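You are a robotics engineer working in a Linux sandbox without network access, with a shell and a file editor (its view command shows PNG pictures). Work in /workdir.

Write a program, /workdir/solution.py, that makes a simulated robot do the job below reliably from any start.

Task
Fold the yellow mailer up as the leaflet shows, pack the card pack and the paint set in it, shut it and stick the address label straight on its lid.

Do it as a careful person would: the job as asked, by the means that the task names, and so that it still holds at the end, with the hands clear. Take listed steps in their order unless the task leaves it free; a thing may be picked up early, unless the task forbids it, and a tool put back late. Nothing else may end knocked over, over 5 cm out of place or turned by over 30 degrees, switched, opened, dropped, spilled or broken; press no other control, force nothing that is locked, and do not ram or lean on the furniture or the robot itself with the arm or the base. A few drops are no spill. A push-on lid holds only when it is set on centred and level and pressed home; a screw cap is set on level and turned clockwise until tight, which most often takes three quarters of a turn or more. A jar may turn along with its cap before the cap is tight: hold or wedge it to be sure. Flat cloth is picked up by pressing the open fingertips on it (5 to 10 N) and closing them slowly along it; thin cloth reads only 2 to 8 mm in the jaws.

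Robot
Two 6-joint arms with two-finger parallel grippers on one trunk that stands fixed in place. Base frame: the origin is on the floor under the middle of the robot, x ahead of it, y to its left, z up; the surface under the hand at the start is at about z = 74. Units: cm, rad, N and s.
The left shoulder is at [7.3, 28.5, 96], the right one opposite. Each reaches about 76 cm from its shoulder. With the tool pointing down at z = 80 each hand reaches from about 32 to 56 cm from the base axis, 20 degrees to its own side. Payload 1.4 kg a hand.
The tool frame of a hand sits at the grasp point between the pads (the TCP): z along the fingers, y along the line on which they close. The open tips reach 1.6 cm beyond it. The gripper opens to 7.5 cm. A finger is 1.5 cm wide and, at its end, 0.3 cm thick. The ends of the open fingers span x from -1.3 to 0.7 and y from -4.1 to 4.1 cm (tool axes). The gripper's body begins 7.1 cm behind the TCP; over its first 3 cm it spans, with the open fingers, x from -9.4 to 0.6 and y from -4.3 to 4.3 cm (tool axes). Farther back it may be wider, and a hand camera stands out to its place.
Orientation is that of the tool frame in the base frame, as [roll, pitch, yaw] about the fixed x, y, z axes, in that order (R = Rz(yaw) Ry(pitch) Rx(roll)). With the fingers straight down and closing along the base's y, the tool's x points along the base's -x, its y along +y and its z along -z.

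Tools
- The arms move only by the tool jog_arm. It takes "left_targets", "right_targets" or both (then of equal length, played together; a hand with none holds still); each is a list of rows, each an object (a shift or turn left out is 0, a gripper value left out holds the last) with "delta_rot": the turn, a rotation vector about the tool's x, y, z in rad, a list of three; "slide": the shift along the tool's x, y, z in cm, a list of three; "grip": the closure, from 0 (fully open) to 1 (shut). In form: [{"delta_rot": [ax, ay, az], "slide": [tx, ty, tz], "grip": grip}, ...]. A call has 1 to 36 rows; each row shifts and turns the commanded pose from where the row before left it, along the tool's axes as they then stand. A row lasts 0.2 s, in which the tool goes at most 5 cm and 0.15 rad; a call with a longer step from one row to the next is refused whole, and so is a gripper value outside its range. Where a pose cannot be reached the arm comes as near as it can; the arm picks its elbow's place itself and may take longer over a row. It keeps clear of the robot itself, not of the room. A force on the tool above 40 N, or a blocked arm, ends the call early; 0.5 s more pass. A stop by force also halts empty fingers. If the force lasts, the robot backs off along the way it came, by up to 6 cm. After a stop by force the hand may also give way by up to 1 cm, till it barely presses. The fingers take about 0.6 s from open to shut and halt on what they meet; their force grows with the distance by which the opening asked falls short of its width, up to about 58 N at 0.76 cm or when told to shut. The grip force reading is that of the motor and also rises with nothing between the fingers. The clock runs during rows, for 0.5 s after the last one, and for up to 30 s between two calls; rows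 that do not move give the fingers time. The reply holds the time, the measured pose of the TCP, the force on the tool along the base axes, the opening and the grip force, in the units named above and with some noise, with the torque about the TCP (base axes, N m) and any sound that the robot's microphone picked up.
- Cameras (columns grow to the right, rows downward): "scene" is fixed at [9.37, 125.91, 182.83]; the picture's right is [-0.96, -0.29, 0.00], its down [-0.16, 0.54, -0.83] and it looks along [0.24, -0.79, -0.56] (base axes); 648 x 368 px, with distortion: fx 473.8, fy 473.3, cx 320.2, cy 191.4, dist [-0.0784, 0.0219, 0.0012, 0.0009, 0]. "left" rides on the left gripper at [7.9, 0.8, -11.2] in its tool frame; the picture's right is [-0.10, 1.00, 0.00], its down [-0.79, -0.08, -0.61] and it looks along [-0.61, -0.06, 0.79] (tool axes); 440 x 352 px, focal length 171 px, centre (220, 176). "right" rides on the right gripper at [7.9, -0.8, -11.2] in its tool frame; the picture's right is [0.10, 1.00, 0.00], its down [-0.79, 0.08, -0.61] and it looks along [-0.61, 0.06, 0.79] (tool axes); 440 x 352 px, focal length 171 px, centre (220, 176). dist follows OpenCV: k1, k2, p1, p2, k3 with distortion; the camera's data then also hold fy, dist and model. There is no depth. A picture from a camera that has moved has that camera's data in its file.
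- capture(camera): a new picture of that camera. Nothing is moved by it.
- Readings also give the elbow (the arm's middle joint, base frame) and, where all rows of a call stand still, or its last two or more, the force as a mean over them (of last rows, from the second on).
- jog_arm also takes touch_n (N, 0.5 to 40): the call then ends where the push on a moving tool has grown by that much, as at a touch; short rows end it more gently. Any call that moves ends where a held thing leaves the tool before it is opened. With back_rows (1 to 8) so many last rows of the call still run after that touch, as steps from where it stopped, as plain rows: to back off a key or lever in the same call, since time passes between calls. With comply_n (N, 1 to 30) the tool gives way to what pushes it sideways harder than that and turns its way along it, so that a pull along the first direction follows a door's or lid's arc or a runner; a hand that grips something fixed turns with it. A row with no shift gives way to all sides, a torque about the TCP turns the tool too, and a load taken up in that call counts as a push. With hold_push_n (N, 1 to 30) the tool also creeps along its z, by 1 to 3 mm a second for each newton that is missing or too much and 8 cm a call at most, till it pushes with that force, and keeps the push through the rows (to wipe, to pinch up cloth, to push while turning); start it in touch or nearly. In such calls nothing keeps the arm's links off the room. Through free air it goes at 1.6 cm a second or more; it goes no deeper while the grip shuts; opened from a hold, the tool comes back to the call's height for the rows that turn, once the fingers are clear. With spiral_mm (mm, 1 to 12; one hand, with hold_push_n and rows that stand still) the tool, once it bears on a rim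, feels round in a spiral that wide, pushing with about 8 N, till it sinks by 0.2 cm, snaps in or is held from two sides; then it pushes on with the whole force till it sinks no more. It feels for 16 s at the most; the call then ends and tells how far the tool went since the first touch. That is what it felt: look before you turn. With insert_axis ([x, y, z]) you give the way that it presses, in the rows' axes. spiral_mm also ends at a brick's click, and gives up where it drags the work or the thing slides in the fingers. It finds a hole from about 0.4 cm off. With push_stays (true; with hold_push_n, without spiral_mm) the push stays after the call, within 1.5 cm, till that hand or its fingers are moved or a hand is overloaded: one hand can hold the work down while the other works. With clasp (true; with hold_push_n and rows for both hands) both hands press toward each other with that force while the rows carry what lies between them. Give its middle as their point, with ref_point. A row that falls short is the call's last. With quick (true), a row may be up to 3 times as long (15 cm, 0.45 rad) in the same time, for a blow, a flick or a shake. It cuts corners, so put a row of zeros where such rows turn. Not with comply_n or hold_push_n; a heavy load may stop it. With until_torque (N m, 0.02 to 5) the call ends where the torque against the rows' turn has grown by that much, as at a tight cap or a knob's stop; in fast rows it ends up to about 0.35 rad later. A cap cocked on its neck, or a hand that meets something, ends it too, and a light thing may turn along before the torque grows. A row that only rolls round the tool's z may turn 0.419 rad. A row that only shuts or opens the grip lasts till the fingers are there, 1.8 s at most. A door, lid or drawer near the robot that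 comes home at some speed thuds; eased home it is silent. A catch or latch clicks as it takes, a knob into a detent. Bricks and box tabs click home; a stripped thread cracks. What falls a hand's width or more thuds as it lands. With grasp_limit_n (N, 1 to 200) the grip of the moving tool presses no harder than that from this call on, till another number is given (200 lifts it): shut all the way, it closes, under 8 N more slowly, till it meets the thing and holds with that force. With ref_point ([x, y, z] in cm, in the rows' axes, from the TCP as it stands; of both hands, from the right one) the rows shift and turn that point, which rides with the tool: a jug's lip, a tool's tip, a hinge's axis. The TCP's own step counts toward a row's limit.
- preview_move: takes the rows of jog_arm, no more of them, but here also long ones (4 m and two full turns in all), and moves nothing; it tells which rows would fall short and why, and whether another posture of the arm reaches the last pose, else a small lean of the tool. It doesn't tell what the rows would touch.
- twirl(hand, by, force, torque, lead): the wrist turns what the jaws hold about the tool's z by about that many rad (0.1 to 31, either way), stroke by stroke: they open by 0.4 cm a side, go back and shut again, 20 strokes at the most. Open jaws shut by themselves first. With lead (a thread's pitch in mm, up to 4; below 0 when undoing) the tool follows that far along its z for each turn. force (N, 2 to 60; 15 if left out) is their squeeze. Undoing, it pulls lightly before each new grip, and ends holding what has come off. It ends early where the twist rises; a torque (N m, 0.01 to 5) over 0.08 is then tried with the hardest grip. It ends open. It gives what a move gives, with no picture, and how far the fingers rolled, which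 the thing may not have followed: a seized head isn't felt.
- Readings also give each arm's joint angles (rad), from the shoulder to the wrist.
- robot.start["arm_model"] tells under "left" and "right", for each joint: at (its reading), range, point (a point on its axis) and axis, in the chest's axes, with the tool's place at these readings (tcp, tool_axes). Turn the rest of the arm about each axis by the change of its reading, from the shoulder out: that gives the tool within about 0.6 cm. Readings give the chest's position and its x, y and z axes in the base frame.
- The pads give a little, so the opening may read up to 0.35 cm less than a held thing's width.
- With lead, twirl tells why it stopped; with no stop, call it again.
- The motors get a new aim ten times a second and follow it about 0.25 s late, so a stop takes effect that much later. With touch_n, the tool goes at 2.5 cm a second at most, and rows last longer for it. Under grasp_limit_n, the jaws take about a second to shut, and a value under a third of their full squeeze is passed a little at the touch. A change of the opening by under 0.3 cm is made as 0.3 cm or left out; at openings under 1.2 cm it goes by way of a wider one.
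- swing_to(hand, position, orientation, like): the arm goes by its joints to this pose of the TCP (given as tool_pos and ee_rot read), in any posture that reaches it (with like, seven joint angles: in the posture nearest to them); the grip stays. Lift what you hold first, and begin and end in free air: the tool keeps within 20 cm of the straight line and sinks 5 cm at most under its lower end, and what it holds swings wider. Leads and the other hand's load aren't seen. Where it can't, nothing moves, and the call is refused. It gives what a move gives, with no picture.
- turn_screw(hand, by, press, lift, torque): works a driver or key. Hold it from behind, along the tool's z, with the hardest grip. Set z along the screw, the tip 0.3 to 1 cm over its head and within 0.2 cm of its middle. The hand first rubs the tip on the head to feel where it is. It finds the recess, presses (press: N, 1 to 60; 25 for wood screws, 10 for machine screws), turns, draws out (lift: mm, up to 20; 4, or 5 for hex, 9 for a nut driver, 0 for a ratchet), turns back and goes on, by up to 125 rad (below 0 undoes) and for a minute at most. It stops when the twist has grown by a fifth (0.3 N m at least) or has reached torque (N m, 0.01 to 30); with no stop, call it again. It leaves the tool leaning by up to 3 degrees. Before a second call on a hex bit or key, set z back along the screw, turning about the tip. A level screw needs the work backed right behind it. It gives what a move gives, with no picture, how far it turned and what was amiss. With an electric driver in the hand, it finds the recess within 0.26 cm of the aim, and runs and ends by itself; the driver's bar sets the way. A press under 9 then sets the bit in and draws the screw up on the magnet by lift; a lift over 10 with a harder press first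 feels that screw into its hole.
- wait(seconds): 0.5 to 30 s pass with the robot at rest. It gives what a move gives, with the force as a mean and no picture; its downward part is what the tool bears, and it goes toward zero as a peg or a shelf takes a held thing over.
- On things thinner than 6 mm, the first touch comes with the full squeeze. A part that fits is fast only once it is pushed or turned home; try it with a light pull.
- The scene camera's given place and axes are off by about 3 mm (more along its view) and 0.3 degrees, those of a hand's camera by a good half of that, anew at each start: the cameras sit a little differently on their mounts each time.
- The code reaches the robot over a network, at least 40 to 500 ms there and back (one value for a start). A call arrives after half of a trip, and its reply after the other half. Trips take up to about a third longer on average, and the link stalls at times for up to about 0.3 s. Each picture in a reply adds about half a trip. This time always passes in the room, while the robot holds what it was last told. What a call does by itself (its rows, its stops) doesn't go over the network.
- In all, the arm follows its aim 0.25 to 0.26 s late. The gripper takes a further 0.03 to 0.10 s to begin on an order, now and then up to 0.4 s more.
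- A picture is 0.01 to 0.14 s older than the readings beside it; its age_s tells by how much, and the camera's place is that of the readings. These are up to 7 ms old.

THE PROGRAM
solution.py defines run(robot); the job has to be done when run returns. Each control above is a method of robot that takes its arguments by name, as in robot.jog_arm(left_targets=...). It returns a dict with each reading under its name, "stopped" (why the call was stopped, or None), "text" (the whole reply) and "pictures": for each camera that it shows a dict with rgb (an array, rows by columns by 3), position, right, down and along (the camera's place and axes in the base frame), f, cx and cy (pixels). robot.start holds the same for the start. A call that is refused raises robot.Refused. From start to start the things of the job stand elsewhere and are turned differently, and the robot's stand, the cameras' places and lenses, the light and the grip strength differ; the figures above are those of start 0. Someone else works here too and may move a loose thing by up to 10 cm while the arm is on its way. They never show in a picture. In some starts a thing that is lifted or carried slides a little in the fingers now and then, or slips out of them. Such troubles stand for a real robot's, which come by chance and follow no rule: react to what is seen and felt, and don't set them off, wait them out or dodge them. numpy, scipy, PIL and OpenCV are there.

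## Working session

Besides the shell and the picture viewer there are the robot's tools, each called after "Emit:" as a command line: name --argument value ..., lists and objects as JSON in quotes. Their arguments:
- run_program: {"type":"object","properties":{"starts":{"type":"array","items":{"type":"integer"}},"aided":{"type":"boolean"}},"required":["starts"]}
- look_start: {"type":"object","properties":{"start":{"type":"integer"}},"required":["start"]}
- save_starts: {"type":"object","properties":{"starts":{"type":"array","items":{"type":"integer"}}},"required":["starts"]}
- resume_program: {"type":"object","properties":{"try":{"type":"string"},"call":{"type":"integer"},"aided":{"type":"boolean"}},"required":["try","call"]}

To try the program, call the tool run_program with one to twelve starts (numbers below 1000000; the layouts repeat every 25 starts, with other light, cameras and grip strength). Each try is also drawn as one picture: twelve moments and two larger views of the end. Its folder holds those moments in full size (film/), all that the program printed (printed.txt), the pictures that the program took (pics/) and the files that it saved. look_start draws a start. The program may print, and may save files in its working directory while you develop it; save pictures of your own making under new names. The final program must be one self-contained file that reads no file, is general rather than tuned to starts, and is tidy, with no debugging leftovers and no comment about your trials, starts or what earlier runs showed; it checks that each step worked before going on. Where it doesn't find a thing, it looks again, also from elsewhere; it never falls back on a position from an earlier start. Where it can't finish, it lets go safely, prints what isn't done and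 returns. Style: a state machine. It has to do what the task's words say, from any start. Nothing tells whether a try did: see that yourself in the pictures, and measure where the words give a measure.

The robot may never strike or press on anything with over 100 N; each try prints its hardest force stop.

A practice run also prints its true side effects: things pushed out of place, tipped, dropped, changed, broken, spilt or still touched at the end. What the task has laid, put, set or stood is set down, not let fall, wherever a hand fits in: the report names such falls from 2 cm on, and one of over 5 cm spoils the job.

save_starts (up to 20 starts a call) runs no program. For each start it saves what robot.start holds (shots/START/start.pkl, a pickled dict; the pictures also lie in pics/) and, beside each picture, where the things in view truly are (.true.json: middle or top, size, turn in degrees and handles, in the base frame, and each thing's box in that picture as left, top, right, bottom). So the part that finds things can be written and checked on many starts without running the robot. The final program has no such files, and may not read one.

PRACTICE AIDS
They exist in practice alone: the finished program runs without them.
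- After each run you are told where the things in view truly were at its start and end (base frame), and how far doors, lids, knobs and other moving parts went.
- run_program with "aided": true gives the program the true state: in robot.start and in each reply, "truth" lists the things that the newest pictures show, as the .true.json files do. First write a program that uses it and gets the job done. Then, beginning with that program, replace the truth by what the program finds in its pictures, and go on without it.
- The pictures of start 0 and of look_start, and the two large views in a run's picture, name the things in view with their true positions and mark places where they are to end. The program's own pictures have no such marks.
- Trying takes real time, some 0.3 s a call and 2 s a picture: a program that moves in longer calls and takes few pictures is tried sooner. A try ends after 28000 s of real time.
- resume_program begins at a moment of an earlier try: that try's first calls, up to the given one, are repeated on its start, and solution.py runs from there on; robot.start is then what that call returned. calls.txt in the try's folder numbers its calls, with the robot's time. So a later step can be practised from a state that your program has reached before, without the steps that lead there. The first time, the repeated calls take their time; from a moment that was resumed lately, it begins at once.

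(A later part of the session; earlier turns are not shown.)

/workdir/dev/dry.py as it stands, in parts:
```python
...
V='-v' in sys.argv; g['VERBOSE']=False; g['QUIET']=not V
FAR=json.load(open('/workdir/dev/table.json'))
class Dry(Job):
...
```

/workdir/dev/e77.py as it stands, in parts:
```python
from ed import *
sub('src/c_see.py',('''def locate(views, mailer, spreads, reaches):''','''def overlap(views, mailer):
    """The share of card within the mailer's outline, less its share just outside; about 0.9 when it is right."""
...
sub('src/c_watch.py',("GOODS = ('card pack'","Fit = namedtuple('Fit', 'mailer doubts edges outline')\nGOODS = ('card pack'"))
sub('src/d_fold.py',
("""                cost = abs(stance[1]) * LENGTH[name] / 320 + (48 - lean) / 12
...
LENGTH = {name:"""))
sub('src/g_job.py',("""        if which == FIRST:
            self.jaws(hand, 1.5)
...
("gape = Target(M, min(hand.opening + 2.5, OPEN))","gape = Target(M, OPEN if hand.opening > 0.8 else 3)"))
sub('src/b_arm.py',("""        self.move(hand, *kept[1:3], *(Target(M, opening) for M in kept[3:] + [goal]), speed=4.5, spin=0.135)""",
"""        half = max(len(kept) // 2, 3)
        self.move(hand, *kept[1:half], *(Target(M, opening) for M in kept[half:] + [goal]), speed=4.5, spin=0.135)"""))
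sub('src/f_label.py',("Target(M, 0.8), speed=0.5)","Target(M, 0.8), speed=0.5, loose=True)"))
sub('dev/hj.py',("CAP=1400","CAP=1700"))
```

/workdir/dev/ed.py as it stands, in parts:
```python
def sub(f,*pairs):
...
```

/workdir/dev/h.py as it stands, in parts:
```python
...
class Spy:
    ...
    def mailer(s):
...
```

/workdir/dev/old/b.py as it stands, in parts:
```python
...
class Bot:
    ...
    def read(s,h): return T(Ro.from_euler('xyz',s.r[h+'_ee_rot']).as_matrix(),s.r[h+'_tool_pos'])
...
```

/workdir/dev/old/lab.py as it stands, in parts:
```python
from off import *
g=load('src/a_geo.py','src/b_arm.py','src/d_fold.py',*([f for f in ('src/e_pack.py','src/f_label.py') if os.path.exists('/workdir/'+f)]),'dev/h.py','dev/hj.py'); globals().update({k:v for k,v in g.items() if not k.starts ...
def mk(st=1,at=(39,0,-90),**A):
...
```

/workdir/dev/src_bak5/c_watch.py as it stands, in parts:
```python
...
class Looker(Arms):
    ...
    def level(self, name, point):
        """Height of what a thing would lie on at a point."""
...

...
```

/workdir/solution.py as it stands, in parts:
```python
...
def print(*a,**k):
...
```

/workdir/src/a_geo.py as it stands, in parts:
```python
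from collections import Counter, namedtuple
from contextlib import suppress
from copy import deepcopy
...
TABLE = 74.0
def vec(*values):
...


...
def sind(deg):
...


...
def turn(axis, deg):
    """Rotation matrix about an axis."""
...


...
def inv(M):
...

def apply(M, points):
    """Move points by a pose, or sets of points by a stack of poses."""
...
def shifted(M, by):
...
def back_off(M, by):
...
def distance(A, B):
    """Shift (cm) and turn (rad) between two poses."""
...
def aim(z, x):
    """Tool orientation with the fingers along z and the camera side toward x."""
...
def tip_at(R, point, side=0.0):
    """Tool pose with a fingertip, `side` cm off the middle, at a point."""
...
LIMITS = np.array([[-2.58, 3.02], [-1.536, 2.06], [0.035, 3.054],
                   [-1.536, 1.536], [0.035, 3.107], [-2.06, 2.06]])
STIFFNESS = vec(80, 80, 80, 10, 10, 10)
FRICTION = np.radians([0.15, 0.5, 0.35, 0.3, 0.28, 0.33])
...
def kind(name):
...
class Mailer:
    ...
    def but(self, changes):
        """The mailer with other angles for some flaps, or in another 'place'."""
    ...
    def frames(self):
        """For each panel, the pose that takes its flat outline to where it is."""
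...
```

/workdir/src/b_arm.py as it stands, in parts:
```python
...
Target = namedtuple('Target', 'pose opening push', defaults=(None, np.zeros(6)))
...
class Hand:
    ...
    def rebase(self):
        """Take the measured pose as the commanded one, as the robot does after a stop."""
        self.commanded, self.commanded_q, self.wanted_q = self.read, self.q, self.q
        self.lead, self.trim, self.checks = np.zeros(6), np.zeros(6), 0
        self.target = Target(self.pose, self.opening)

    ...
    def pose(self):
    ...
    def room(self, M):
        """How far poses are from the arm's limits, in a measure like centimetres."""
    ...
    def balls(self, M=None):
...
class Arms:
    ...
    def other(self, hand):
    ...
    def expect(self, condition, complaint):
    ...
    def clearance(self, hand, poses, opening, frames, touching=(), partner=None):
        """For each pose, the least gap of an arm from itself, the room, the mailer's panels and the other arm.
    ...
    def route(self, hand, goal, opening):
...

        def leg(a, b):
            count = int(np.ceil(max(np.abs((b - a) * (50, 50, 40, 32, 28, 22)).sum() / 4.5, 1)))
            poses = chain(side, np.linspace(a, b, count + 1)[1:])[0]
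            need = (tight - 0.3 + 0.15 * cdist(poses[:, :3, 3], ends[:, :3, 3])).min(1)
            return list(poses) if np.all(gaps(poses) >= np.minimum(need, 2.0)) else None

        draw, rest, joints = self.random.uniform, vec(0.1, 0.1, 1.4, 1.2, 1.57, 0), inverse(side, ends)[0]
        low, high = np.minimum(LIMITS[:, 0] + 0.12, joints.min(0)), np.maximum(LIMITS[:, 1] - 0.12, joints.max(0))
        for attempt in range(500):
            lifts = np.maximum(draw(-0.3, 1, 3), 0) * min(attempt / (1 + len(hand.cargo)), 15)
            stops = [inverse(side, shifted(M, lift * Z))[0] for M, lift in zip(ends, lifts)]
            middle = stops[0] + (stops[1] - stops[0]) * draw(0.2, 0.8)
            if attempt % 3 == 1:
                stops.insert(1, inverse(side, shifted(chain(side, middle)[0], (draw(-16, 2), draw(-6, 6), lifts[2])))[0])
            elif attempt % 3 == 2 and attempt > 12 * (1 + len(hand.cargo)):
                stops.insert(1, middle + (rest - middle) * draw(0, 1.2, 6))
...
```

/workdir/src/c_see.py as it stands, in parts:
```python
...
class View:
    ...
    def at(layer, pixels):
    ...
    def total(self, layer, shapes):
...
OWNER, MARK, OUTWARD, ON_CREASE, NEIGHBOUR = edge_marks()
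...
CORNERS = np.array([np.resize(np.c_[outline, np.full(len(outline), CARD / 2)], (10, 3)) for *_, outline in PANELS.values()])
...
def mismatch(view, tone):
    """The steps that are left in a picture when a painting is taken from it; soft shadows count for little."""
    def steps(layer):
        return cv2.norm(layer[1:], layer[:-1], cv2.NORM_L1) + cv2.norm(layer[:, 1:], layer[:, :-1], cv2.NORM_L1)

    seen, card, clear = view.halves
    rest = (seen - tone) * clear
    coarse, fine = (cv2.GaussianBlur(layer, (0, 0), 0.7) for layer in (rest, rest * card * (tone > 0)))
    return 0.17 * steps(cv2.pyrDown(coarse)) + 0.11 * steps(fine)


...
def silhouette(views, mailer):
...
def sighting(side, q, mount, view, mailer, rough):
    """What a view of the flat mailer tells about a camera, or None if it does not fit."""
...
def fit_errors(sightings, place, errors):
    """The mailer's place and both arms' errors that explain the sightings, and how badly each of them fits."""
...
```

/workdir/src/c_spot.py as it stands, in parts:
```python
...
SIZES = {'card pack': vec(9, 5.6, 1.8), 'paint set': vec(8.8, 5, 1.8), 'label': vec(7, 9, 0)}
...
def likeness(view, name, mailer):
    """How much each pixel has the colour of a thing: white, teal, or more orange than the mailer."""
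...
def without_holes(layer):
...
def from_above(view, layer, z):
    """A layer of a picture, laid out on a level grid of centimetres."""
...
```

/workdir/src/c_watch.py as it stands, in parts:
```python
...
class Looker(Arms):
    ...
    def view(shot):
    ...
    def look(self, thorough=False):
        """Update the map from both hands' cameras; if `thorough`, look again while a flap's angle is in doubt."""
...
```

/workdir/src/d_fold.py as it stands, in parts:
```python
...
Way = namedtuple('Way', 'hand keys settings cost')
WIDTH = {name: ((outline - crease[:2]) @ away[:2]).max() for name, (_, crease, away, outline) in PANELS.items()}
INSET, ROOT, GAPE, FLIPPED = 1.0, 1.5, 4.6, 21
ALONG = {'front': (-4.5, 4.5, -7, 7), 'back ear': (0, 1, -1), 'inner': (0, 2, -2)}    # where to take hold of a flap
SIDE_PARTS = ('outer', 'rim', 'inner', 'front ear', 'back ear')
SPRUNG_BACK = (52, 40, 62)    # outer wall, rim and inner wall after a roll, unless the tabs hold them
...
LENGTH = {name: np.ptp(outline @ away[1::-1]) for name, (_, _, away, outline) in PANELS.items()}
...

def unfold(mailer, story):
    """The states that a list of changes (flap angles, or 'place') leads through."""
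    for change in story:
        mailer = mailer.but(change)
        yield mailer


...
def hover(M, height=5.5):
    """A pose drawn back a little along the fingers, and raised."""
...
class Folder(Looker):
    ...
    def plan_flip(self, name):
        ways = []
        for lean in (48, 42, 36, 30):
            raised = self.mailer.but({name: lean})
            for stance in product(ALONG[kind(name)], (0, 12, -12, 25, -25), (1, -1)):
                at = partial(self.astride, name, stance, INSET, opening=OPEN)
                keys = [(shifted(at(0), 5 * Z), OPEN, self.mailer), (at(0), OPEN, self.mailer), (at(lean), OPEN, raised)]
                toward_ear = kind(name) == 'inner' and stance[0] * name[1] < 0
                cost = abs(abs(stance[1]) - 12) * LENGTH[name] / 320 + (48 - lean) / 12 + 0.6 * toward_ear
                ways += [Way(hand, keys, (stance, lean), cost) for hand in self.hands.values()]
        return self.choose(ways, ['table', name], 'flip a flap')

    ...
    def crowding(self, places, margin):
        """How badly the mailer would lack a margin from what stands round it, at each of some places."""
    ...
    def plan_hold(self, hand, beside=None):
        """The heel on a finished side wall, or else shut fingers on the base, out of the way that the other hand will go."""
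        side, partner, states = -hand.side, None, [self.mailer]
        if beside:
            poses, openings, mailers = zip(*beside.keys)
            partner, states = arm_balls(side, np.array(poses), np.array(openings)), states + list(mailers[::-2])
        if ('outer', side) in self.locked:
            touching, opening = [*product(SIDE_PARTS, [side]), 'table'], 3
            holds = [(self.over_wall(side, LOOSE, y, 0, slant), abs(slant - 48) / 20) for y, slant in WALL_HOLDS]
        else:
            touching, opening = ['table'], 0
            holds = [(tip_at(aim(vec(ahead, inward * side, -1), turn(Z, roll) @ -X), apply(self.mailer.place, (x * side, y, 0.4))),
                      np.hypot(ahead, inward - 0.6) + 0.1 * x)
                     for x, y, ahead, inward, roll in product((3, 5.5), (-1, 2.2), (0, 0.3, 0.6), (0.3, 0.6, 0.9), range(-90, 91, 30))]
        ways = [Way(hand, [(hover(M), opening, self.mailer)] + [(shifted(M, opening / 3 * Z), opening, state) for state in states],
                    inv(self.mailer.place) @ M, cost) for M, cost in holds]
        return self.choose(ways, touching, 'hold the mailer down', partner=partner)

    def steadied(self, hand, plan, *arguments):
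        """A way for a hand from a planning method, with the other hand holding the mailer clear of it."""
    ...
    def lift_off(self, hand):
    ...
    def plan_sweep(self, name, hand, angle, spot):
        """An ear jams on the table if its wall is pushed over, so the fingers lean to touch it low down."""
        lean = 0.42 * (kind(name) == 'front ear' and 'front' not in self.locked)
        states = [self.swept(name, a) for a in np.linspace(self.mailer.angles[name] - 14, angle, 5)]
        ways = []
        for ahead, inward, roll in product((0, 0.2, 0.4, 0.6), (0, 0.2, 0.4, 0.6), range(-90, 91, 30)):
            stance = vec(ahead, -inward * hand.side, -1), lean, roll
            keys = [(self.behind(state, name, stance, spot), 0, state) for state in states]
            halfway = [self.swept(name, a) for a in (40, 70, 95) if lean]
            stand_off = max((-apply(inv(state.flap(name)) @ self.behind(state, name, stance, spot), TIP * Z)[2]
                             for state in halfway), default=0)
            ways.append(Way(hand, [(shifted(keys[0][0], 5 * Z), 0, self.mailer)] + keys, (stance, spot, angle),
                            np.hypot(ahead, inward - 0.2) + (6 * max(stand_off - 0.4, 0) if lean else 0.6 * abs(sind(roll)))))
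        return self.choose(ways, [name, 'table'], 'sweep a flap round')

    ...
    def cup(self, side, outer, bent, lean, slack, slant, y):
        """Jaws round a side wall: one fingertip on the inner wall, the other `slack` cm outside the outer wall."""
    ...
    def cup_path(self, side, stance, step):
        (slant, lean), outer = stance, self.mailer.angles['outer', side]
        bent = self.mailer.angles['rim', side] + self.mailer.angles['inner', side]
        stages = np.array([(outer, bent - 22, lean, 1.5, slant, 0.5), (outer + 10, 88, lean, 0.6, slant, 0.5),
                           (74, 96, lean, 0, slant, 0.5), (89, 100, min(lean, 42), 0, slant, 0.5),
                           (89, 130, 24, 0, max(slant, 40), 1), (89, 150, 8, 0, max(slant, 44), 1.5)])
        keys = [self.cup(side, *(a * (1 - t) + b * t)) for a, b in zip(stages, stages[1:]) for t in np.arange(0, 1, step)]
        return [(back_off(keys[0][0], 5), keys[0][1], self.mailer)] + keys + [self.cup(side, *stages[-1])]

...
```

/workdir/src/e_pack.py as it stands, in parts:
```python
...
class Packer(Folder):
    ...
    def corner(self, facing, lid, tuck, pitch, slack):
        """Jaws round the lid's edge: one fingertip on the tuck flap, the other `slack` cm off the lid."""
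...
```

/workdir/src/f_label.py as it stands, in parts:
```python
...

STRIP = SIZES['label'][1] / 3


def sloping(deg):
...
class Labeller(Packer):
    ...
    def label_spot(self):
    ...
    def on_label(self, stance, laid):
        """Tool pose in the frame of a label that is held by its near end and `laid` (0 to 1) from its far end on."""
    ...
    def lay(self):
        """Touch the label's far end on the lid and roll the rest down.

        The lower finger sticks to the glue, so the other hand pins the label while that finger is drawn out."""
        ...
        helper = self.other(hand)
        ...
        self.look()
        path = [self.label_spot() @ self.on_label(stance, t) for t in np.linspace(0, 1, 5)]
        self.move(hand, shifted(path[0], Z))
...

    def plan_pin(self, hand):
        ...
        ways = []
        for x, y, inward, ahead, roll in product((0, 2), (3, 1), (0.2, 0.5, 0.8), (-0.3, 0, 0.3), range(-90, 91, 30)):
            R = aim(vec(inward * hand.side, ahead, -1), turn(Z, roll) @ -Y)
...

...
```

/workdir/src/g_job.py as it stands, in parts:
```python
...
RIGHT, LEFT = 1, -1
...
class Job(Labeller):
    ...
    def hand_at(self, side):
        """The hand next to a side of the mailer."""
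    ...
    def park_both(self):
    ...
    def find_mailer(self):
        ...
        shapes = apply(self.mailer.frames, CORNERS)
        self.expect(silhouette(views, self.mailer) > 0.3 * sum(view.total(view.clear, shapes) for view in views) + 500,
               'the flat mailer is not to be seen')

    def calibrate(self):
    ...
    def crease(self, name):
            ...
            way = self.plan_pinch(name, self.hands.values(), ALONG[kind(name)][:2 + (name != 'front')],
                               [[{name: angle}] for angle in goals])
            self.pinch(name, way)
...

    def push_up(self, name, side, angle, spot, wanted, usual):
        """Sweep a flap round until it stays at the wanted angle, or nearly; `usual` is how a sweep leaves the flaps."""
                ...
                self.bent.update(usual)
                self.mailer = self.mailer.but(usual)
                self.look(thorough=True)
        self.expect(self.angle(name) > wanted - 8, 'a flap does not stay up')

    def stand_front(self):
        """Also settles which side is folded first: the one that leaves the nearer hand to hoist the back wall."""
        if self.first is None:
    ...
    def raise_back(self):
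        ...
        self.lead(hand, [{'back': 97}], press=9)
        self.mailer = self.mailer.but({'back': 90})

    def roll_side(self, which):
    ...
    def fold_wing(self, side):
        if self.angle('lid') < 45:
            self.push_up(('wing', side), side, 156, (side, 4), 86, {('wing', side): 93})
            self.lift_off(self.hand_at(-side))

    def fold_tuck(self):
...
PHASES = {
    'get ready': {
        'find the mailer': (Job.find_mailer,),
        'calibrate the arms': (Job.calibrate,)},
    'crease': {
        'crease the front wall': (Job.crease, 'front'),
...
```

```bash
cd /workdir/dev; cat > /tmp/e1.py <<'EOF'
import sys; sys.path.insert(0,'/workdir/dev')
from ed import *
sub('src/b_arm.py',
 ("self.target = Target(self.pose, self.opening)", "self.target = Target(self.pose, 0 if len(self.cargo) else self.opening)"),
 ("low, high = np.minimum(LIMITS[:, 0] + 0.12, joints.min(0)), np.maximum(LIMITS[:, 1] - 0.12, joints.max(0))",
  "low, high = np.minimum(EASY[:, 0], joints.min(0)), np.maximum(EASY[:, 1], joints.max(0))"))
sub('src/a_geo.py',
 ("STIFFNESS = vec(80", "EASY = LIMITS + np.c_[(0.12, 0.12, 0.6, 0.12, 0.12, 0.12), [-0.12] * 6]    # also clear of the straight elbow\nSTIFFNESS = vec(80"))
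sub('src/c_see.py',
 ('''"""The steps that are left in a picture when a painting is taken from it; soft shadows count for little."""''',
  '''"""The steps and patches of card that are left in a picture when a painting is taken from it."""'''),
 ("    return 0.17 * steps(cv2.pyrDown(coarse)) + 0.11 * steps(fine)\n",
  "    patches = cv2.erode(np.abs(card - (tone > 0)) * clear, np.ones((3, 3)))\n    return 0.17 * steps(cv2.pyrDown(coarse)) + 0.11 * steps(fine) + 0.1 * patches.sum()\n"))
sub('src/g_job.py',
 ("        self.mailer = self.mailer.but({'back': 90})\n", "        self.mailer = self.seen = self.mailer.but({'back': 90})\n"),
 ("""                self.mailer = self.mailer.but(usual)
                self.look(thorough=True)
""", """                self.mailer = self.mailer.but(usual)
                if kind(name) == 'wing':
                    self.lift_off(self.other(hand))
                    self.park_both()
                self.look(thorough=True)
"""),
 ("""{('wing', side): 93})
            self.lift_off(self.hand_at(-side))
""", """{('wing', side): 93})
"""))
sub('src/d_fold.py',
 ("cost = abs(abs(stance[1]) - 12) * LENGTH[name] / 320 + (48 - lean) / 12 + 0.6 * toward_ear",
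  "cost = ((abs(stance[1]) - 12) * LENGTH[name] / 180 if stance[1] else 0.4) + (48 - lean) / 12 + 1.5 * toward_ear"))
sub('src/f_label.py',
 ("STRIP = SIZES['label'][1] / 3\n", "STRIP = SIZES['label'][1] / 3\nCREEP = 0.35    # how far a label slides ahead while it is rolled down\n"),
 ("path = [self.label_spot() @ self.on_label(stance, t) for t in np.linspace(0, 1, 5)]",
  "path = [self.label_spot() @ shifted(self.on_label(stance, t), -CREEP * Y) for t in np.linspace(0, 1, 5)]"))
EOF
python3 /tmp/e1.py && ./mk && time ./dall
```

```text
0    [39 -11 -75 fr, 39 -6 -85*] |  cpu 25 sim 798
2   NOWAY left [ 1.27  11  15  14  2.48 -06] [-05 -08  2.    18  1.32 -0.7 ] [31.91 -9.32 86.46] [31. 30. 95.] cargo 0 | other:4.2 trunk/cam:5.1 | other:3.8 li/finger0:5.9 | other:-6.5 trunk/link8:6.5
   [38 -8 -75 fr] |  cpu 23 sim 770
4    [39 0 -80*, 39 3 -100*] |  cpu 39 sim 844
6    [37 -8 -85 fr] |  cpu 24 sim 791
8    [41 3 -90*] |  cpu 23 sim 827
10    [40 -12 -75 fr, 39 -8 -90*] |  cpu 31 sim 778
12    [43 -1 -35 fr, 39 3 -115 fr, 39 5 -90*] |  cpu 28 sim 869
14    [39 -10 -85 fr] |  cpu 22 sim 789
16    [39 -14 -85 fr, 39 -7 -90*] |  cpu 29 sim 810
18    [36 -12 -90 Li] |  cpu 27 sim 773
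20    [41 -7 -75 fr, 39 -7 -90*] |  cpu 36 sim 791
22    [41 -9 -80 fr] |  cpu 19 sim 785
24    [39 4 -90*] |  cpu 37 sim 786
1    [39 0 -90*] |  cpu 32 sim 767
3    [37 -5 -110 Rbe, 41 0 -90*, 39 0 -100*] |  cpu 39 sim 831
5    [39 -12 -80 fr] |  cpu 25 sim 778
7    [39 -8 -100*] |  cpu 35 sim 770
9    [41 0 -90*] |  cpu 26 sim 802
11    [38 -7 -80 fr] |  cpu 26 sim 802
13    [36 -11 -80 fr, 39 -4 -90*] |  cpu 40 sim 813
15    [35 0 -90*, 41 0 -90*] |  cpu 39 sim 801
17    [39 6 -100 fr] |  cpu 24 sim 787
19    [40 1 -90 Ri, 39 0 -90*] |  cpu 46 sim 780
21    [37 7 -90 fr] |  cpu 38 sim 784
23    [35 -7 -75 Rbe, 39 -11 -75 Ri Rbe] |  cpu 20 sim 777
real	6m30.813s
user	12m28.019s
sys	0m1.053s
```

```bash
cd /workdir; dev/mk final; awk 'length>125{print FILENAME":"FNR": "length}' src/*.py | wc -l; awk 'length>125{print FILENAME":"FNR": "$0}' src/*.py | cut -c1-175; python3 -m pyflakes solution.py 2>&1 | head
```

```text
21
src/b_arm.py:312:         return np.minimum(hand.room(poses), self.clearance(hand, poses, opening, mailer.frames, touching, self.other(hand).balls()))
src/c_see.py:33:         dark = (g - r < 0.13 * g + 5) & (b - r < 0.35 * r + 8) & (self.card == 0) & (r + g < np.where(r > 1.15 * g, 130, 220))
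src/c_see.py:240:     best = np.clip(np.argmax(step / level.max(1)[:, None] * card * clear * (1 - 0.5 * (offsets / reach) ** 2), 1), 1, len(offsets) - 2)
src/c_spot.py:92:             found, shown = found + weights @ view.at(without_holes(likeness(view, name, mailer)), pixels), shown + weights.sum()
src/c_spot.py:98:     mat = np.max([from_above(view, view.rgb[..., 1] / (view.rgb[..., 0] + 2) * view.clear, TABLE) for view in views], 0) > 1.09
src/c_watch.py:28:         """A picture from a hand's camera, less the colour cast that shows on the grey gripper; burnt-out white stays white."""
src/c_watch.py:79:             sightings = [sighting(shot.hand.side, shot.q, shot.hand.mount, self.view(shot), self.mailer, rough) for shot in shots]
src/c_watch.py:82:             place, errors, misfits = fit_errors(sightings, self.mailer.place, {side: hand.errors for side, hand in self.hands.items()})
src/c_watch.py:156:                 merits = shares - np.abs(far - 20) / 60 - 0.3 * poses[:, 2, 2] - np.linalg.norm(poses[:, :3, 3] - hand.pose[:3, 3], axis=1) / 200
src/c_watch.py:188:         return M, share > 0.62 or share > 0.4 and expected is not None and np.all(np.less(distance(M, expected), (1.5, 0.15)))
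src/d_fold.py:15: SEATINGS = [(26, 3.4, 0.3, 91), (29, 3.4, -0.4, 91), (31, 4.3, 0.3, 88), (31, 3.4, -0.8, 94), (32, 4.3, -0.4, 90), (32, 2.6, 0, 97)]
src/d_fold.py:133:                 cost = ((abs(stance[1]) - 12) * LENGTH[name] / 180 if stance[1] else 0.4) + (48 - lean) / 12 + 1.5 * toward_ear
src/d_fold.py:272:         outline = np.r_[apply(frames[OWNER[marks]], MARK[marks, None])[:, 0], np.unique(apply(frames, CORNERS).reshape(-1, 3), axis=0)]
src/d_fold.py:282:         costs = np.sum(((options - (39.5, 0, -90)) / (1.5, 5, 9)) ** 2, 1) + 0.4 * self.crowding(places, 3.5) + 9 * self.crowding(places, 0.5)
src/d_fold.py:336:             holds = [(tip_at(aim(vec(ahead, inward * side, -1), turn(Z, roll) @ -X), apply(self.mailer.place, (x * side, y, 0.4))),
src/d_fold.py:338:                      for x, y, ahead, inward, roll in product((3, 5.5), (-1, 2.2), (0, 0.3, 0.6), (0.3, 0.6, 0.9), range(-90, 91, 30))]
src/d_fold.py:339:         ways = [Way(hand, [(hover(M), opening, self.mailer)] + [(shifted(M, opening / 3 * Z), opening, state) for state in states],
src/d_fold.py:413:                             np.hypot(ahead, inward - 0.2) + (6 * max(stand_off - 0.4, 0) if lean else 0.6 * abs(sind(roll)))))
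src/e_pack.py:134:         keys = [self.corner(facing, *(a * (1 - t) + b * t)) for a, b in zip(stages, stages[1:]) for t in np.arange(0, 1, step)]
src/g_job.py:140:             self.push_up('front', side, 162, (-4 * side, 4.8), 81, {'front': 83, ('front ear', RIGHT): -8, ('front ear', LEFT): -8})
src/g_job.py:155:             way = self.steadied(hand, self.plan_pinch, inner, [hand], (0, 2, -2), stories, 2.4, side * vec(0, 12, 25, 35, 45))
python3.13: No module named pyflakes
```

```bash
cd /workdir/dev; cp ../solution.py /tmp/before_tidy.py; cat > /tmp/e2.py <<'EOF'
import sys; sys.path.insert(0,'/workdir/dev')
from ed import *
sub('src/a_geo.py', ("from collections import Counter, namedtuple\n", '''"""Folds the yellow mailer, packs the card pack and the paint set in it, shuts it and labels it.

The job is the state machine in PHASES, at the end of this file. The arms are first calibrated on the flat mailer.
From then on a model of the mailer is fitted to the hands' pictures before and after each step, and each move is
planned against that model. Lengths are in cm and forces in N; flap angles are in degrees, joint angles in rad.
"""
from collections import Counter, namedtuple
'''))
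sub('src/b_arm.py',
 ("        return np.minimum(hand.room(poses), self.clearance(hand, poses, opening, mailer.frames, touching, self.other(hand).balls()))",
  "        gaps = self.clearance(hand, poses, opening, mailer.frames, touching, self.other(hand).balls())\n        return np.minimum(hand.room(poses), gaps)"))
sub('src/c_see.py',
 ("        dark = (g - r < 0.13 * g + 5) & (b - r < 0.35 * r + 8) & (self.card == 0) & (r + g < np.where(r > 1.15 * g, 130, 220))",
  "        grey = (g - r < 0.13 * g + 5) & (b - r < 0.35 * r + 8) & (self.card == 0)\n        dark = grey & (r + g < np.where(r > 1.15 * g, 130, 220))"),
 ("    best = np.clip(np.argmax(step / level.max(1)[:, None] * card * clear * (1 - 0.5 * (offsets / reach) ** 2), 1), 1, len(offsets) - 2)",
  "    merits = step / level.max(1)[:, None] * card * clear * (1 - 0.5 * (offsets / reach) ** 2)\n    best = np.clip(merits.argmax(1), 1, len(offsets) - 2)"))
sub('src/c_spot.py',
 ("            found, shown = found + weights @ view.at(without_holes(likeness(view, name, mailer)), pixels), shown + weights.sum()",
  "            found += weights @ view.at(without_holes(likeness(view, name, mailer)), pixels)\n            shown += weights.sum()"),
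 ("    mat = np.max([from_above(view, view.rgb[..., 1] / (view.rgb[..., 0] + 2) * view.clear, TABLE) for view in views], 0) > 1.09",
  "    greenness = [from_above(view, view.rgb[..., 1] / (view.rgb[..., 0] + 2) * view.clear, TABLE) for view in views]\n    mat = np.max(greenness, 0) > 1.09"))
sub('src/c_watch.py',
 ('"""A picture from a hand\'s camera, less the colour cast that shows on the grey gripper; burnt-out white stays white."""',
  '"""A picture from a hand, less the colour cast that shows on the grey gripper; burnt-out white stays white."""'),
 ("""            sightings = [sighting(shot.hand.side, shot.q, shot.hand.mount, self.view(shot), self.mailer, rough) for shot in shots]
""", """            sightings = [sighting(shot.hand.side, shot.q, shot.hand.mount, self.view(shot), self.mailer, rough)
                         for shot in shots]
"""),
 ("""            place, errors, misfits = fit_errors(sightings, self.mailer.place, {side: hand.errors for side, hand in self.hands.items()})
""", """            errors = {side: hand.errors for side, hand in self.hands.items()}
            place, errors, misfits = fit_errors(sightings, self.mailer.place, errors)
"""),
 ("""                merits = shares - np.abs(far - 20) / 60 - 0.3 * poses[:, 2, 2] - np.linalg.norm(poses[:, :3, 3] - hand.pose[:3, 3], axis=1) / 200
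""", """                way = np.linalg.norm(poses[:, :3, 3] - hand.pose[:3, 3], axis=1)
                merits = shares - np.abs(far - 20) / 60 - 0.3 * poses[:, 2, 2] - way / 200
"""),
 ("""        return M, share > 0.62 or share > 0.4 and expected is not None and np.all(np.less(distance(M, expected), (1.5, 0.15)))
""", """        as_expected = expected is not None and np.all(np.less(distance(M, expected), (1.5, 0.15)))
        return M, share > 0.62 or share > 0.4 and as_expected
"""))
sub('src/d_fold.py',
 ("SEATINGS = [(26, 3.4, 0.3, 91), (29, 3.4, -0.4, 91), (31, 4.3, 0.3, 88), (31, 3.4, -0.8, 94), (32, 4.3, -0.4, 90), (32, 2.6, 0, 97)]",
  "SEATINGS = [(26, 3.4, 0.3, 91), (29, 3.4, -0.4, 91), (31, 4.3, 0.3, 88),\n            (31, 3.4, -0.8, 94), (32, 4.3, -0.4, 90), (32, 2.6, 0, 97)]"),
 ("                cost = ((abs(stance[1]) - 12) * LENGTH[name] / 180 if stance[1] else 0.4) + (48 - lean) / 12 + 1.5 * toward_ear",
  "                askew = (abs(stance[1]) - 12) * LENGTH[name] / 180 if stance[1] else 0.4\n                cost = askew + (48 - lean) / 12 + 1.5 * toward_ear"),
 ("        outline = np.r_[apply(frames[OWNER[marks]], MARK[marks, None])[:, 0], np.unique(apply(frames, CORNERS).reshape(-1, 3), axis=0)]",
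  "        corners = np.unique(apply(frames, CORNERS).reshape(-1, 3), axis=0)\n        outline = np.r_[apply(frames[OWNER[marks]], MARK[marks, None])[:, 0], corners]"),
 ("        costs = np.sum(((options - (39.5, 0, -90)) / (1.5, 5, 9)) ** 2, 1) + 0.4 * self.crowding(places, 3.5) + 9 * self.crowding(places, 0.5)",
  "        costs = np.sum(((options - (39.5, 0, -90)) / (1.5, 5, 9)) ** 2, 1)\n        costs += 0.4 * self.crowding(places, 3.5) + 9 * self.crowding(places, 0.5)"),
 ("""            touching, opening = ['table'], 0
            holds = [(tip_at(aim(vec(ahead, inward * side, -1), turn(Z, roll) @ -X), apply(self.mailer.place, (x * side, y, 0.4))),
                      np.hypot(ahead, inward - 0.6) + 0.1 * x)
                     for x, y, ahead, inward, roll in product((3, 5.5), (-1, 2.2), (0, 0.3, 0.6), (0.3, 0.6, 0.9), range(-90, 91, 30))]
        ways = [Way(hand, [(hover(M), opening, self.mailer)] + [(shifted(M, opening / 3 * Z), opening, state) for state in states],
                    inv(self.mailer.place) @ M, cost) for M, cost in holds]
""", """            touching, opening, holds = ['table'], 0, []
            for x, y, ahead, inward, roll in product((3, 5.5), (-1, 2.2), (0, 0.3, 0.6), (0.3, 0.6, 0.9), ROLLS):
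                R = aim(vec(ahead, inward * side, -1), turn(Z, roll) @ -X)
                M = tip_at(R, apply(self.mailer.place, (x * side, y, 0.4)))
                holds.append((M, np.hypot(ahead, inward - 0.6) + 0.1 * x))
        ways = []
        for M, cost in holds:
            keys = [(shifted(M, opening / 3 * Z), opening, state) for state in states]
            ways.append(Way(hand, [(hover(M), opening, self.mailer)] + keys, inv(self.mailer.place) @ M, cost))
"""),
 ("product((0, 0.2, 0.4, 0.6), (0, 0.2, 0.4, 0.6), range(-90, 91, 30))", "product((0, 0.2, 0.4, 0.6), (0, 0.2, 0.4, 0.6), ROLLS)"),
 ("INSET, ROOT, GAPE, FLIPPED = 1.0, 1.5, 4.6, 21\n", "INSET, ROOT, GAPE, FLIPPED = 1.0, 1.5, 4.6, 21\nROLLS = range(-90, 91, 30)\n"),
 ("""            ways.append(Way(hand, [(shifted(keys[0][0], 5 * Z), 0, self.mailer)] + keys, (stance, spot, angle),
                            np.hypot(ahead, inward - 0.2) + (6 * max(stand_off - 0.4, 0) if lean else 0.6 * abs(sind(roll)))))
""", """            cost = np.hypot(ahead, inward - 0.2) + (6 * max(stand_off - 0.4, 0) if lean else 0.6 * abs(sind(roll)))
            ways.append(Way(hand, [(shifted(keys[0][0], 5 * Z), 0, self.mailer)] + keys, (stance, spot, angle), cost))
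"""),
 ("        keys = [self.cup(side, *(a * (1 - t) + b * t)) for a, b in zip(stages, stages[1:]) for t in np.arange(0, 1, step)]\n        return [(back_off(keys[0][0], 5), keys[0][1], self.mailer)] + keys + [self.cup(side, *stages[-1])]",
  "        keys = [self.cup(side, *stage) for stage in graded(stages, step)]\n        return [(back_off(keys[0][0], 5), keys[0][1], self.mailer)] + keys"),
 ('''def unfold(mailer, story):''', '''def graded(stages, step):
    """Rows of numbers, with more rows at even steps between them."""
    return [a * (1 - t) + b * t for a, b in zip(stages, stages[1:]) for t in np.arange(0, 1, step)] + [stages[-1]]


def unfold(mailer, story):'''))
sub('src/e_pack.py',
 ("        keys = [self.corner(facing, *(a * (1 - t) + b * t)) for a, b in zip(stages, stages[1:]) for t in np.arange(0, 1, step)]\n        return [(back_off(keys[0][0], 3), keys[0][1], self.mailer)] + keys + [self.corner(facing, *stages[-1])]",
  "        keys = [self.corner(facing, *stage) for stage in graded(stages, step)]\n        return [(back_off(keys[0][0], 3), keys[0][1], self.mailer)] + keys"))
sub('src/f_label.py', ("(-0.3, 0, 0.3), range(-90, 91, 30))", "(-0.3, 0, 0.3), ROLLS)"))
sub('src/g_job.py',
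 ("""            self.push_up('front', side, 162, (-4 * side, 4.8), 81, {'front': 83, ('front ear', RIGHT): -8, ('front ear', LEFT): -8})
""", """            usual = {'front': 83, ('front ear', RIGHT): -8, ('front ear', LEFT): -8}
            self.push_up('front', side, 162, (-4 * side, 4.8), 81, usual)
"""),
 ("""            way = self.steadied(hand, self.plan_pinch, inner, [hand], (0, 2, -2), stories, 2.4, side * vec(0, 12, 25, 35, 45))
""", """            slants = side * vec(0, 12, 25, 35, 45)
            way = self.steadied(hand, self.plan_pinch, inner, [hand], (0, 2, -2), stories, 2.4, slants)
"""),
 ("""        self.expect(silhouette(views, self.mailer) > 0.3 * sum(view.total(view.clear, shapes) for view in views) + 500,
               'the flat mailer is not to be seen')
""", """        area = sum(view.total(view.clear, shapes) for view in views)
        self.expect(silhouette(views, self.mailer) > 0.3 * area + 500, 'the flat mailer is not to be seen')
"""),
 ("""                               [[{name: angle}] for angle in goals])""", """                                  [[{name: angle}] for angle in goals])"""))
EOF
python3 /tmp/e2.py && ./mk final; cd ..; awk 'length>120{print FILENAME":"FNR": "length}' src/*.py | wc -l;  awk 'length>125{print FILENAME":"FNR": "$0}' src/*.py | cut -c1-175
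cat > /tmp/unused.py <<'EOF'
import ast,re,collections
s=open('/workdir/solution.py').read(); t=ast.parse(s)
uses=collections.Counter()
for n in ast.walk(t):
    if isinstance(n,ast.Name) and isinstance(n.ctx,ast.Load): uses[n.id]+=1
    if isinstance(n,ast.Attribute) and isinstance(n.ctx,ast.Load): uses[n.attr]+=1
for n in ast.walk(t):
    if isinstance(n,(ast.FunctionDef,ast.ClassDef)) and not uses[n.name]: print('def',n.name)
    if isinstance(n,ast.Name) and isinstance(n.ctx,ast.Store) and not uses[n.id] and n.id!='_': print('var',n.id,n.lineno)
    if isinstance(n,ast.Attribute) and isinstance(n.ctx,ast.Store) and not uses[n.attr]: print('attr',n.attr,n.lineno)
    if isinstance(n,ast.alias) and not uses[n.asname or n.name]: print('imp',n.name)
EOF
python3 /tmp/unused.py; grep -nE "open\(|pickle|savez|imwrite|truth|start [0-9]|trial" solution.py; dev/mk; cd dev; (timeout 200 python3 dry.py 8 > d1.txt 2>&1 & timeout 200 python3 dry.py 13 > d2.txt 2>&1; wait); cat d1.txt d2.txt | cut -c1-200; ./mk final; cp -r ../src src_bak11
```

```text
29
var row 1219
var row 1221
start 8 39.2 3.2 -128 [19.0, 70.0]
  drags ['41.0 3.0 -90 fr Ri Li Rbe Lbe'] | undone None cpu 28 sim 827
start 13 36.6 -8.9 -57 [19.0, 66.0]
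  drags ['36.0 -11.0 -80 fr', '39.0 -4.0 -90 fr Ri Li Rbe Lbe'] | undone None cpu 44 sim 813
```

Emit:
run_program --starts '[108,109,110,111,112,113,114,115,116,117,118,119]'

```text
start 108: the program ran to its end; ended at 1148 s after 657 calls; force stops 0; side effects: none; picture: runs/078_start108/film.png
truly, at the start (base frame, cm): yellow mailer middle [39.2, 3.2, 74.1], turned -128.0 degrees; card pack middle [31.6, -29.0, 76.0], turned -87.0 degrees; yellow mailer inside top [39.5, 3.0, 74.3], turned -128.0 degrees; paint set middle [41.6, -29.1, 76.0], turned -94.0 degrees; address label middle [33.5, 35.7, 81.5], turned -79.0 degrees; yellow mailer right back ear middle [39.0, -11.3, 74.1], turned to 0.0 degrees (shut 90.0, open 0.0); yellow mailer right inner wall middle [27.4, -11.9, 74.1], turned to 0.0 degrees (shut 90.0, open 0.0); yellow mailer right wall top middle [29.5, -9.2, 74.1], turned to 0.0 degrees (shut 90.0, open 0.0); yellow mailer right outer wall middle [31.6, -6.6, 74.1], turned to -0.0 degrees (shut 90.0, open 0.0); yellow mailer right lid wing middle [46.8, -16.0, 74.1], turned to 0.0 degrees (shut 90.0, open 0.0); small goods board middle [36.6, -29.0, 74.5], turned -91.0 degrees; yellow mailer front wall middle [32.1, 8.7, 74.1], turned to 0.0 degrees (shut 90.0, open 0.0); yellow mailer right front ear middle [25.1, -0.5, 74.1], turned to -0.0 degrees (shut 90.0, open 0.0); yellow mailer back wall middle [46.2, -2.3, 74.1], turned to -0.0 degrees (shut 90.0, open 0.0); yellow mailer lid middle [53.2, -7.6, 74.1], turned to -0.0 degrees (shut 90.0, open 0.0); yellow mailer left front ear middle [39.3, 17.8, 74.1], turned to -0.0 degrees (shut 90.0, open 0.0)
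truly, at the end (base frame, cm): address label middle [42.4, -0.5, 80.2], turned -98.0 degrees; label feeder middle [37.2, 36.4, 77.7], turned -79.0 degrees; small goods board middle [36.6, -29.0, 74.5], turned -91.0 degrees; yellow mailer right wall top middle [41.7, -9.6, 80.3], turned to 84.8 degrees (shut 90.0, open 0.0); yellow mailer left wall top middle [44.1, 8.3, 80.3], turned to 80.8 degrees (shut 90.0, open 0.0); yellow mailer right outer wall middle [41.6, -9.9, 77.2], turned to 89.6 degrees (shut 90.0, open 0.0); yellow mailer left outer wall middle [44.1, 8.6, 77.2], turned to 89.6 degrees (shut 90.0, open 0.0); yellow mailer right inner wall middle [41.7, -9.2, 77.3], turned to 94.5 degrees (shut 90.0, open 0.0); yellow mailer left inner wall middle [44.0, 7.9, 77.4], turned to 98.4 degrees (shut 90.0, open 0.0); folded painting t-shirt middle [37.0, 56.5, 77.1], turned -89.0 degrees; blue ringed brush middle [57.0, -41.2, 76.1], turned -90.0 degrees; folded painting t-shirt middle [38.0, 56.9, 75.0], turned -91.0 degrees; yellow mailer front wall middle [37.0, 0.1, 77.2], turned to 89.2 degrees (shut 90.0, open 0.0); red ringed brush middle [57.0, -44.3, 76.1], turned -90.0 degrees; yellow mailer lid middle [42.9, -0.7, 80.0], turned to 91.1 degrees (shut 90.0, open 0.0); yellow ringed brush middle [57.0, -47.4, 76.1], turned -90.0 degrees
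truly, parts that move: yellow mailer right back ear turns from 90 (shut) to 0 (open) degrees: 0 at the start, 0 to 161.3 on the way, 89.5 at the end; yellow mailer right inner wall turns from 90 (shut) to 0 (open) degrees: 0 at the start, -5 to 138.3 on the way, 94.5 at the end; yellow mailer right wall top turns from 90 (shut) to 0 (open) degrees: 0 at the start, -2.4 to 87.4 on the way, 84.8 at the end; yellow mailer right outer wall turns from 90 (shut) to 0 (open) degrees: -0 at the start, -0.2 to 101.7 on the way, 89.6 at the end; yellow mailer right lid wing turns from 90 (shut) to 0 (open) degrees: 0 at the start, 0 to 172 on the way, 90.7 at the end; yellow mailer front wall turns from 90 (shut) to 0 (open) degrees: 0 at the start, 0 to 147.2 on the way, 89.2 at the end; yellow mailer right front ear turns from 90 (shut) to 0 (open) degrees: -0 at the start, -28 to 160 on the way, 89.5 at the end; yellow mailer back wall turns from 90 (shut) to 0 (open) degrees: -0 at the start, -0.5 to 92.4 on the way, 91.2 at the end
The mailer is folded, packed, shut and labelled.

start 109: the program ran to its end; ended at 1292 s after 738 calls; force stops 0; side effects: none; picture: runs/078_start109/film.png
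truly, at the start (base frame, cm): yellow mailer middle [40.5, -1.9, 74.1], turned -127.0 degrees; card pack middle [33.0, -32.0, 76.0], turned -96.0 degrees; yellow mailer inside top [40.8, -2.1, 74.3], turned -127.0 degrees; paint set middle [42.8, -33.8, 76.0], turned -103.0 degrees; address label middle [45.7, 30.0, 81.5], turned -73.0 degrees; yellow mailer front wall middle [33.4, 3.5, 74.1], turned to 0.0 degrees (shut 90.0, open 0.0); yellow mailer left front ear middle [40.5, 12.7, 74.1], turned to -0.0 degrees (shut 90.0, open 0.0); yellow mailer right inner wall middle [29.0, -17.1, 74.1], turned to 0.0 degrees (shut 90.0, open 0.0); yellow mailer right wall top middle [31.0, -14.5, 74.1], turned to 0.0 degrees (shut 90.0, open 0.0); yellow mailer right back ear middle [40.5, -16.5, 74.1], turned to 0.0 degrees (shut 90.0, open 0.0); yellow mailer right outer wall middle [33.0, -11.8, 74.1], turned to -0.0 degrees (shut 90.0, open 0.0); small goods board middle [37.9, -32.9, 74.5], turned -100.0 degrees; yellow mailer right front ear middle [26.5, -5.8, 74.1], turned to -0.0 degrees (shut 90.0, open 0.0); yellow mailer left outer wall middle [48.0, 8.0, 74.1], turned to -0.0 degrees (shut 90.0, open 0.0); yellow mailer right lid wing middle [48.4, -21.0, 74.1], turned to 0.0 degrees (shut 90.0, open 0.0); yellow mailer left wall top middle [50.1, 10.7, 74.1], turned to 0.0 degrees (shut 90.0, open 0.0)
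truly, at the end (base frame, cm): address label middle [40.9, -1.1, 80.2], turned -88.0 degrees; small goods board middle [37.9, -32.9, 74.5], turned -100.0 degrees; yellow mailer right wall top middle [41.2, -10.4, 80.3], turned to 86.1 degrees (shut 90.0, open 0.0); label feeder middle [49.3, 31.1, 77.7], turned -73.0 degrees; yellow mailer right outer wall middle [41.2, -10.7, 77.2], turned to 89.6 degrees (shut 90.0, open 0.0); yellow mailer right inner wall middle [41.2, -10.0, 77.3], turned to 93.2 degrees (shut 90.0, open 0.0); folded painting t-shirt middle [42.0, 51.5, 77.1], turned -89.0 degrees; yellow mailer left wall top middle [41.0, 7.7, 80.3], turned to 83.0 degrees (shut 90.0, open 0.0); yellow mailer left outer wall middle [41.0, 8.0, 77.2], turned to 89.6 degrees (shut 90.0, open 0.0); yellow mailer left inner wall middle [41.0, 7.3, 77.3], turned to 96.3 degrees (shut 90.0, open 0.0); folded painting t-shirt middle [43.0, 51.9, 75.0], turned -91.0 degrees; yellow mailer lid middle [41.1, -1.3, 80.0], turned to 91.2 degrees (shut 90.0, open 0.0); yellow mailer front wall middle [35.1, -1.4, 77.2], turned to 89.3 degrees (shut 90.0, open 0.0); blue ringed brush middle [62.0, -46.2, 76.1], turned -90.0 degrees; red ringed brush middle [62.0, -49.3, 76.1], turned -90.0 degrees; yellow ringed brush middle [62.0, -52.4, 76.1], turned -90.0 degrees
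truly, parts that move: yellow mailer front wall turns from 90 (shut) to 0 (open) degrees: 0 at the start, 0 to 147.2 on the way, 89.3 at the end; yellow mailer left front ear turns from 90 (shut) to 0 (open) degrees: -0 at the start, -28 to 161.3 on the way, 89.5 at the end; yellow mailer right inner wall turns from 90 (shut) to 0 (open) degrees: 0 at the start, 0 to 140 on the way, 93.2 at the end; yellow mailer right wall top turns from 90 (shut) to 0 (open) degrees: 0 at the start, -4.5 to 88.9 on the way, 86.1 at the end; yellow mailer right back ear turns from 90 (shut) to 0 (open) degrees: 0 at the start, 0 to 171.1 on the way, 89.5 at the end; yellow mailer right outer wall turns from 90 (shut) to 0 (open) degrees: -0 at the start, -1 to 90.6 on the way, 89.6 at the end; yellow mailer right front ear turns from 90 (shut) to 0 (open) degrees: -0 at the start, -28 to 169.4 on the way, 89.5 at the end; yellow mailer left outer wall turns from 90 (shut) to 0 (open) degrees: -0 at the start, -0.2 to 98.9 on the way, 89.6 at the end
Could not pack the card pack: the card pack is not where it was.
Could not pack the card pack: the card pack is not where it was.
Could not pack the card pack: the card pack is not where it was.
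The mailer is folded, packed, shut and labelled.

start 110: the program ran to its end; ended at 1279 s after 676 calls; force stops 0; side effects: none; picture: runs/078_start110/film.png
truly, at the start (base frame, cm): yellow mailer middle [41.2, -6.3, 74.1], turned -79.0 degrees; card pack middle [31.2, -38.0, 76.0], turned -168.0 degrees; yellow mailer inside top [41.6, -6.2, 74.3], turned -79.0 degrees; paint set middle [32.5, -47.9, 76.0], turned -175.0 degrees; address label middle [43.5, 23.0, 81.5], turned -94.0 degrees; yellow mailer left front ear middle [30.3, 3.4, 74.1], turned to -0.0 degrees (shut 90.0, open 0.0); yellow mailer left outer wall middle [38.8, 5.9, 74.1], turned to -0.0 degrees (shut 90.0, open 0.0); yellow mailer left wall top middle [38.2, 9.2, 74.1], turned to 0.0 degrees (shut 90.0, open 0.0); yellow mailer left inner wall middle [37.5, 12.5, 74.1], turned to 0.0 degrees (shut 90.0, open 0.0); yellow mailer front wall middle [32.5, -8.0, 74.1], turned to 0.0 degrees (shut 90.0, open 0.0); yellow mailer right front ear middle [34.8, -19.4, 74.1], turned to -0.0 degrees (shut 90.0, open 0.0); yellow mailer left back ear middle [47.6, 6.8, 74.1], turned to 0.0 degrees (shut 90.0, open 0.0); yellow mailer right wall top middle [44.3, -21.8, 74.1], turned to 0.0 degrees (shut 90.0, open 0.0); yellow mailer right inner wall middle [44.9, -25.0, 74.1], turned to 0.0 degrees (shut 90.0, open 0.0); small goods board middle [31.8, -42.9, 74.5], turned -172.0 degrees; yellow mailer right outer wall middle [43.6, -18.4, 74.1], turned to -0.0 degrees (shut 90.0, open 0.0)
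truly, at the end (base frame, cm): address label middle [44.0, -8.1, 80.2], turned -92.0 degrees; label feeder middle [47.3, 22.8, 77.7], turned -94.0 degrees; small goods board middle [31.8, -42.9, 74.5], turned -172.0 degrees; yellow mailer right wall top middle [43.5, -16.9, 80.3], turned to 88.2 degrees (shut 90.0, open 0.0); yellow mailer right outer wall middle [43.5, -17.2, 77.2], turned to 89.6 degrees (shut 90.0, open 0.0); yellow mailer right inner wall middle [43.5, -16.5, 77.3], turned to 91.2 degrees (shut 90.0, open 0.0); folded painting t-shirt middle [42.0, 46.5, 77.1], turned -89.0 degrees; folded painting t-shirt middle [43.0, 46.9, 75.0], turned -91.0 degrees; yellow mailer front wall middle [38.0, -7.6, 77.2], turned to 89.3 degrees (shut 90.0, open 0.0); yellow mailer lid middle [44.0, -7.9, 80.0], turned to 91.2 degrees (shut 90.0, open 0.0); yellow mailer left wall top middle [44.4, 1.2, 80.3], turned to 86.6 degrees (shut 90.0, open 0.0); yellow mailer left outer wall middle [44.4, 1.5, 77.2], turned to 89.6 degrees (shut 90.0, open 0.0); yellow mailer left inner wall middle [44.3, 0.8, 77.3], turned to 92.7 degrees (shut 90.0, open 0.0); blue ringed brush middle [62.0, -51.2, 76.1], turned -90.0 degrees; red ringed brush middle [62.0, -54.4, 76.1], turned -90.0 degrees; yellow ringed brush middle [62.0, -57.4, 76.1], turned -90.0 degrees
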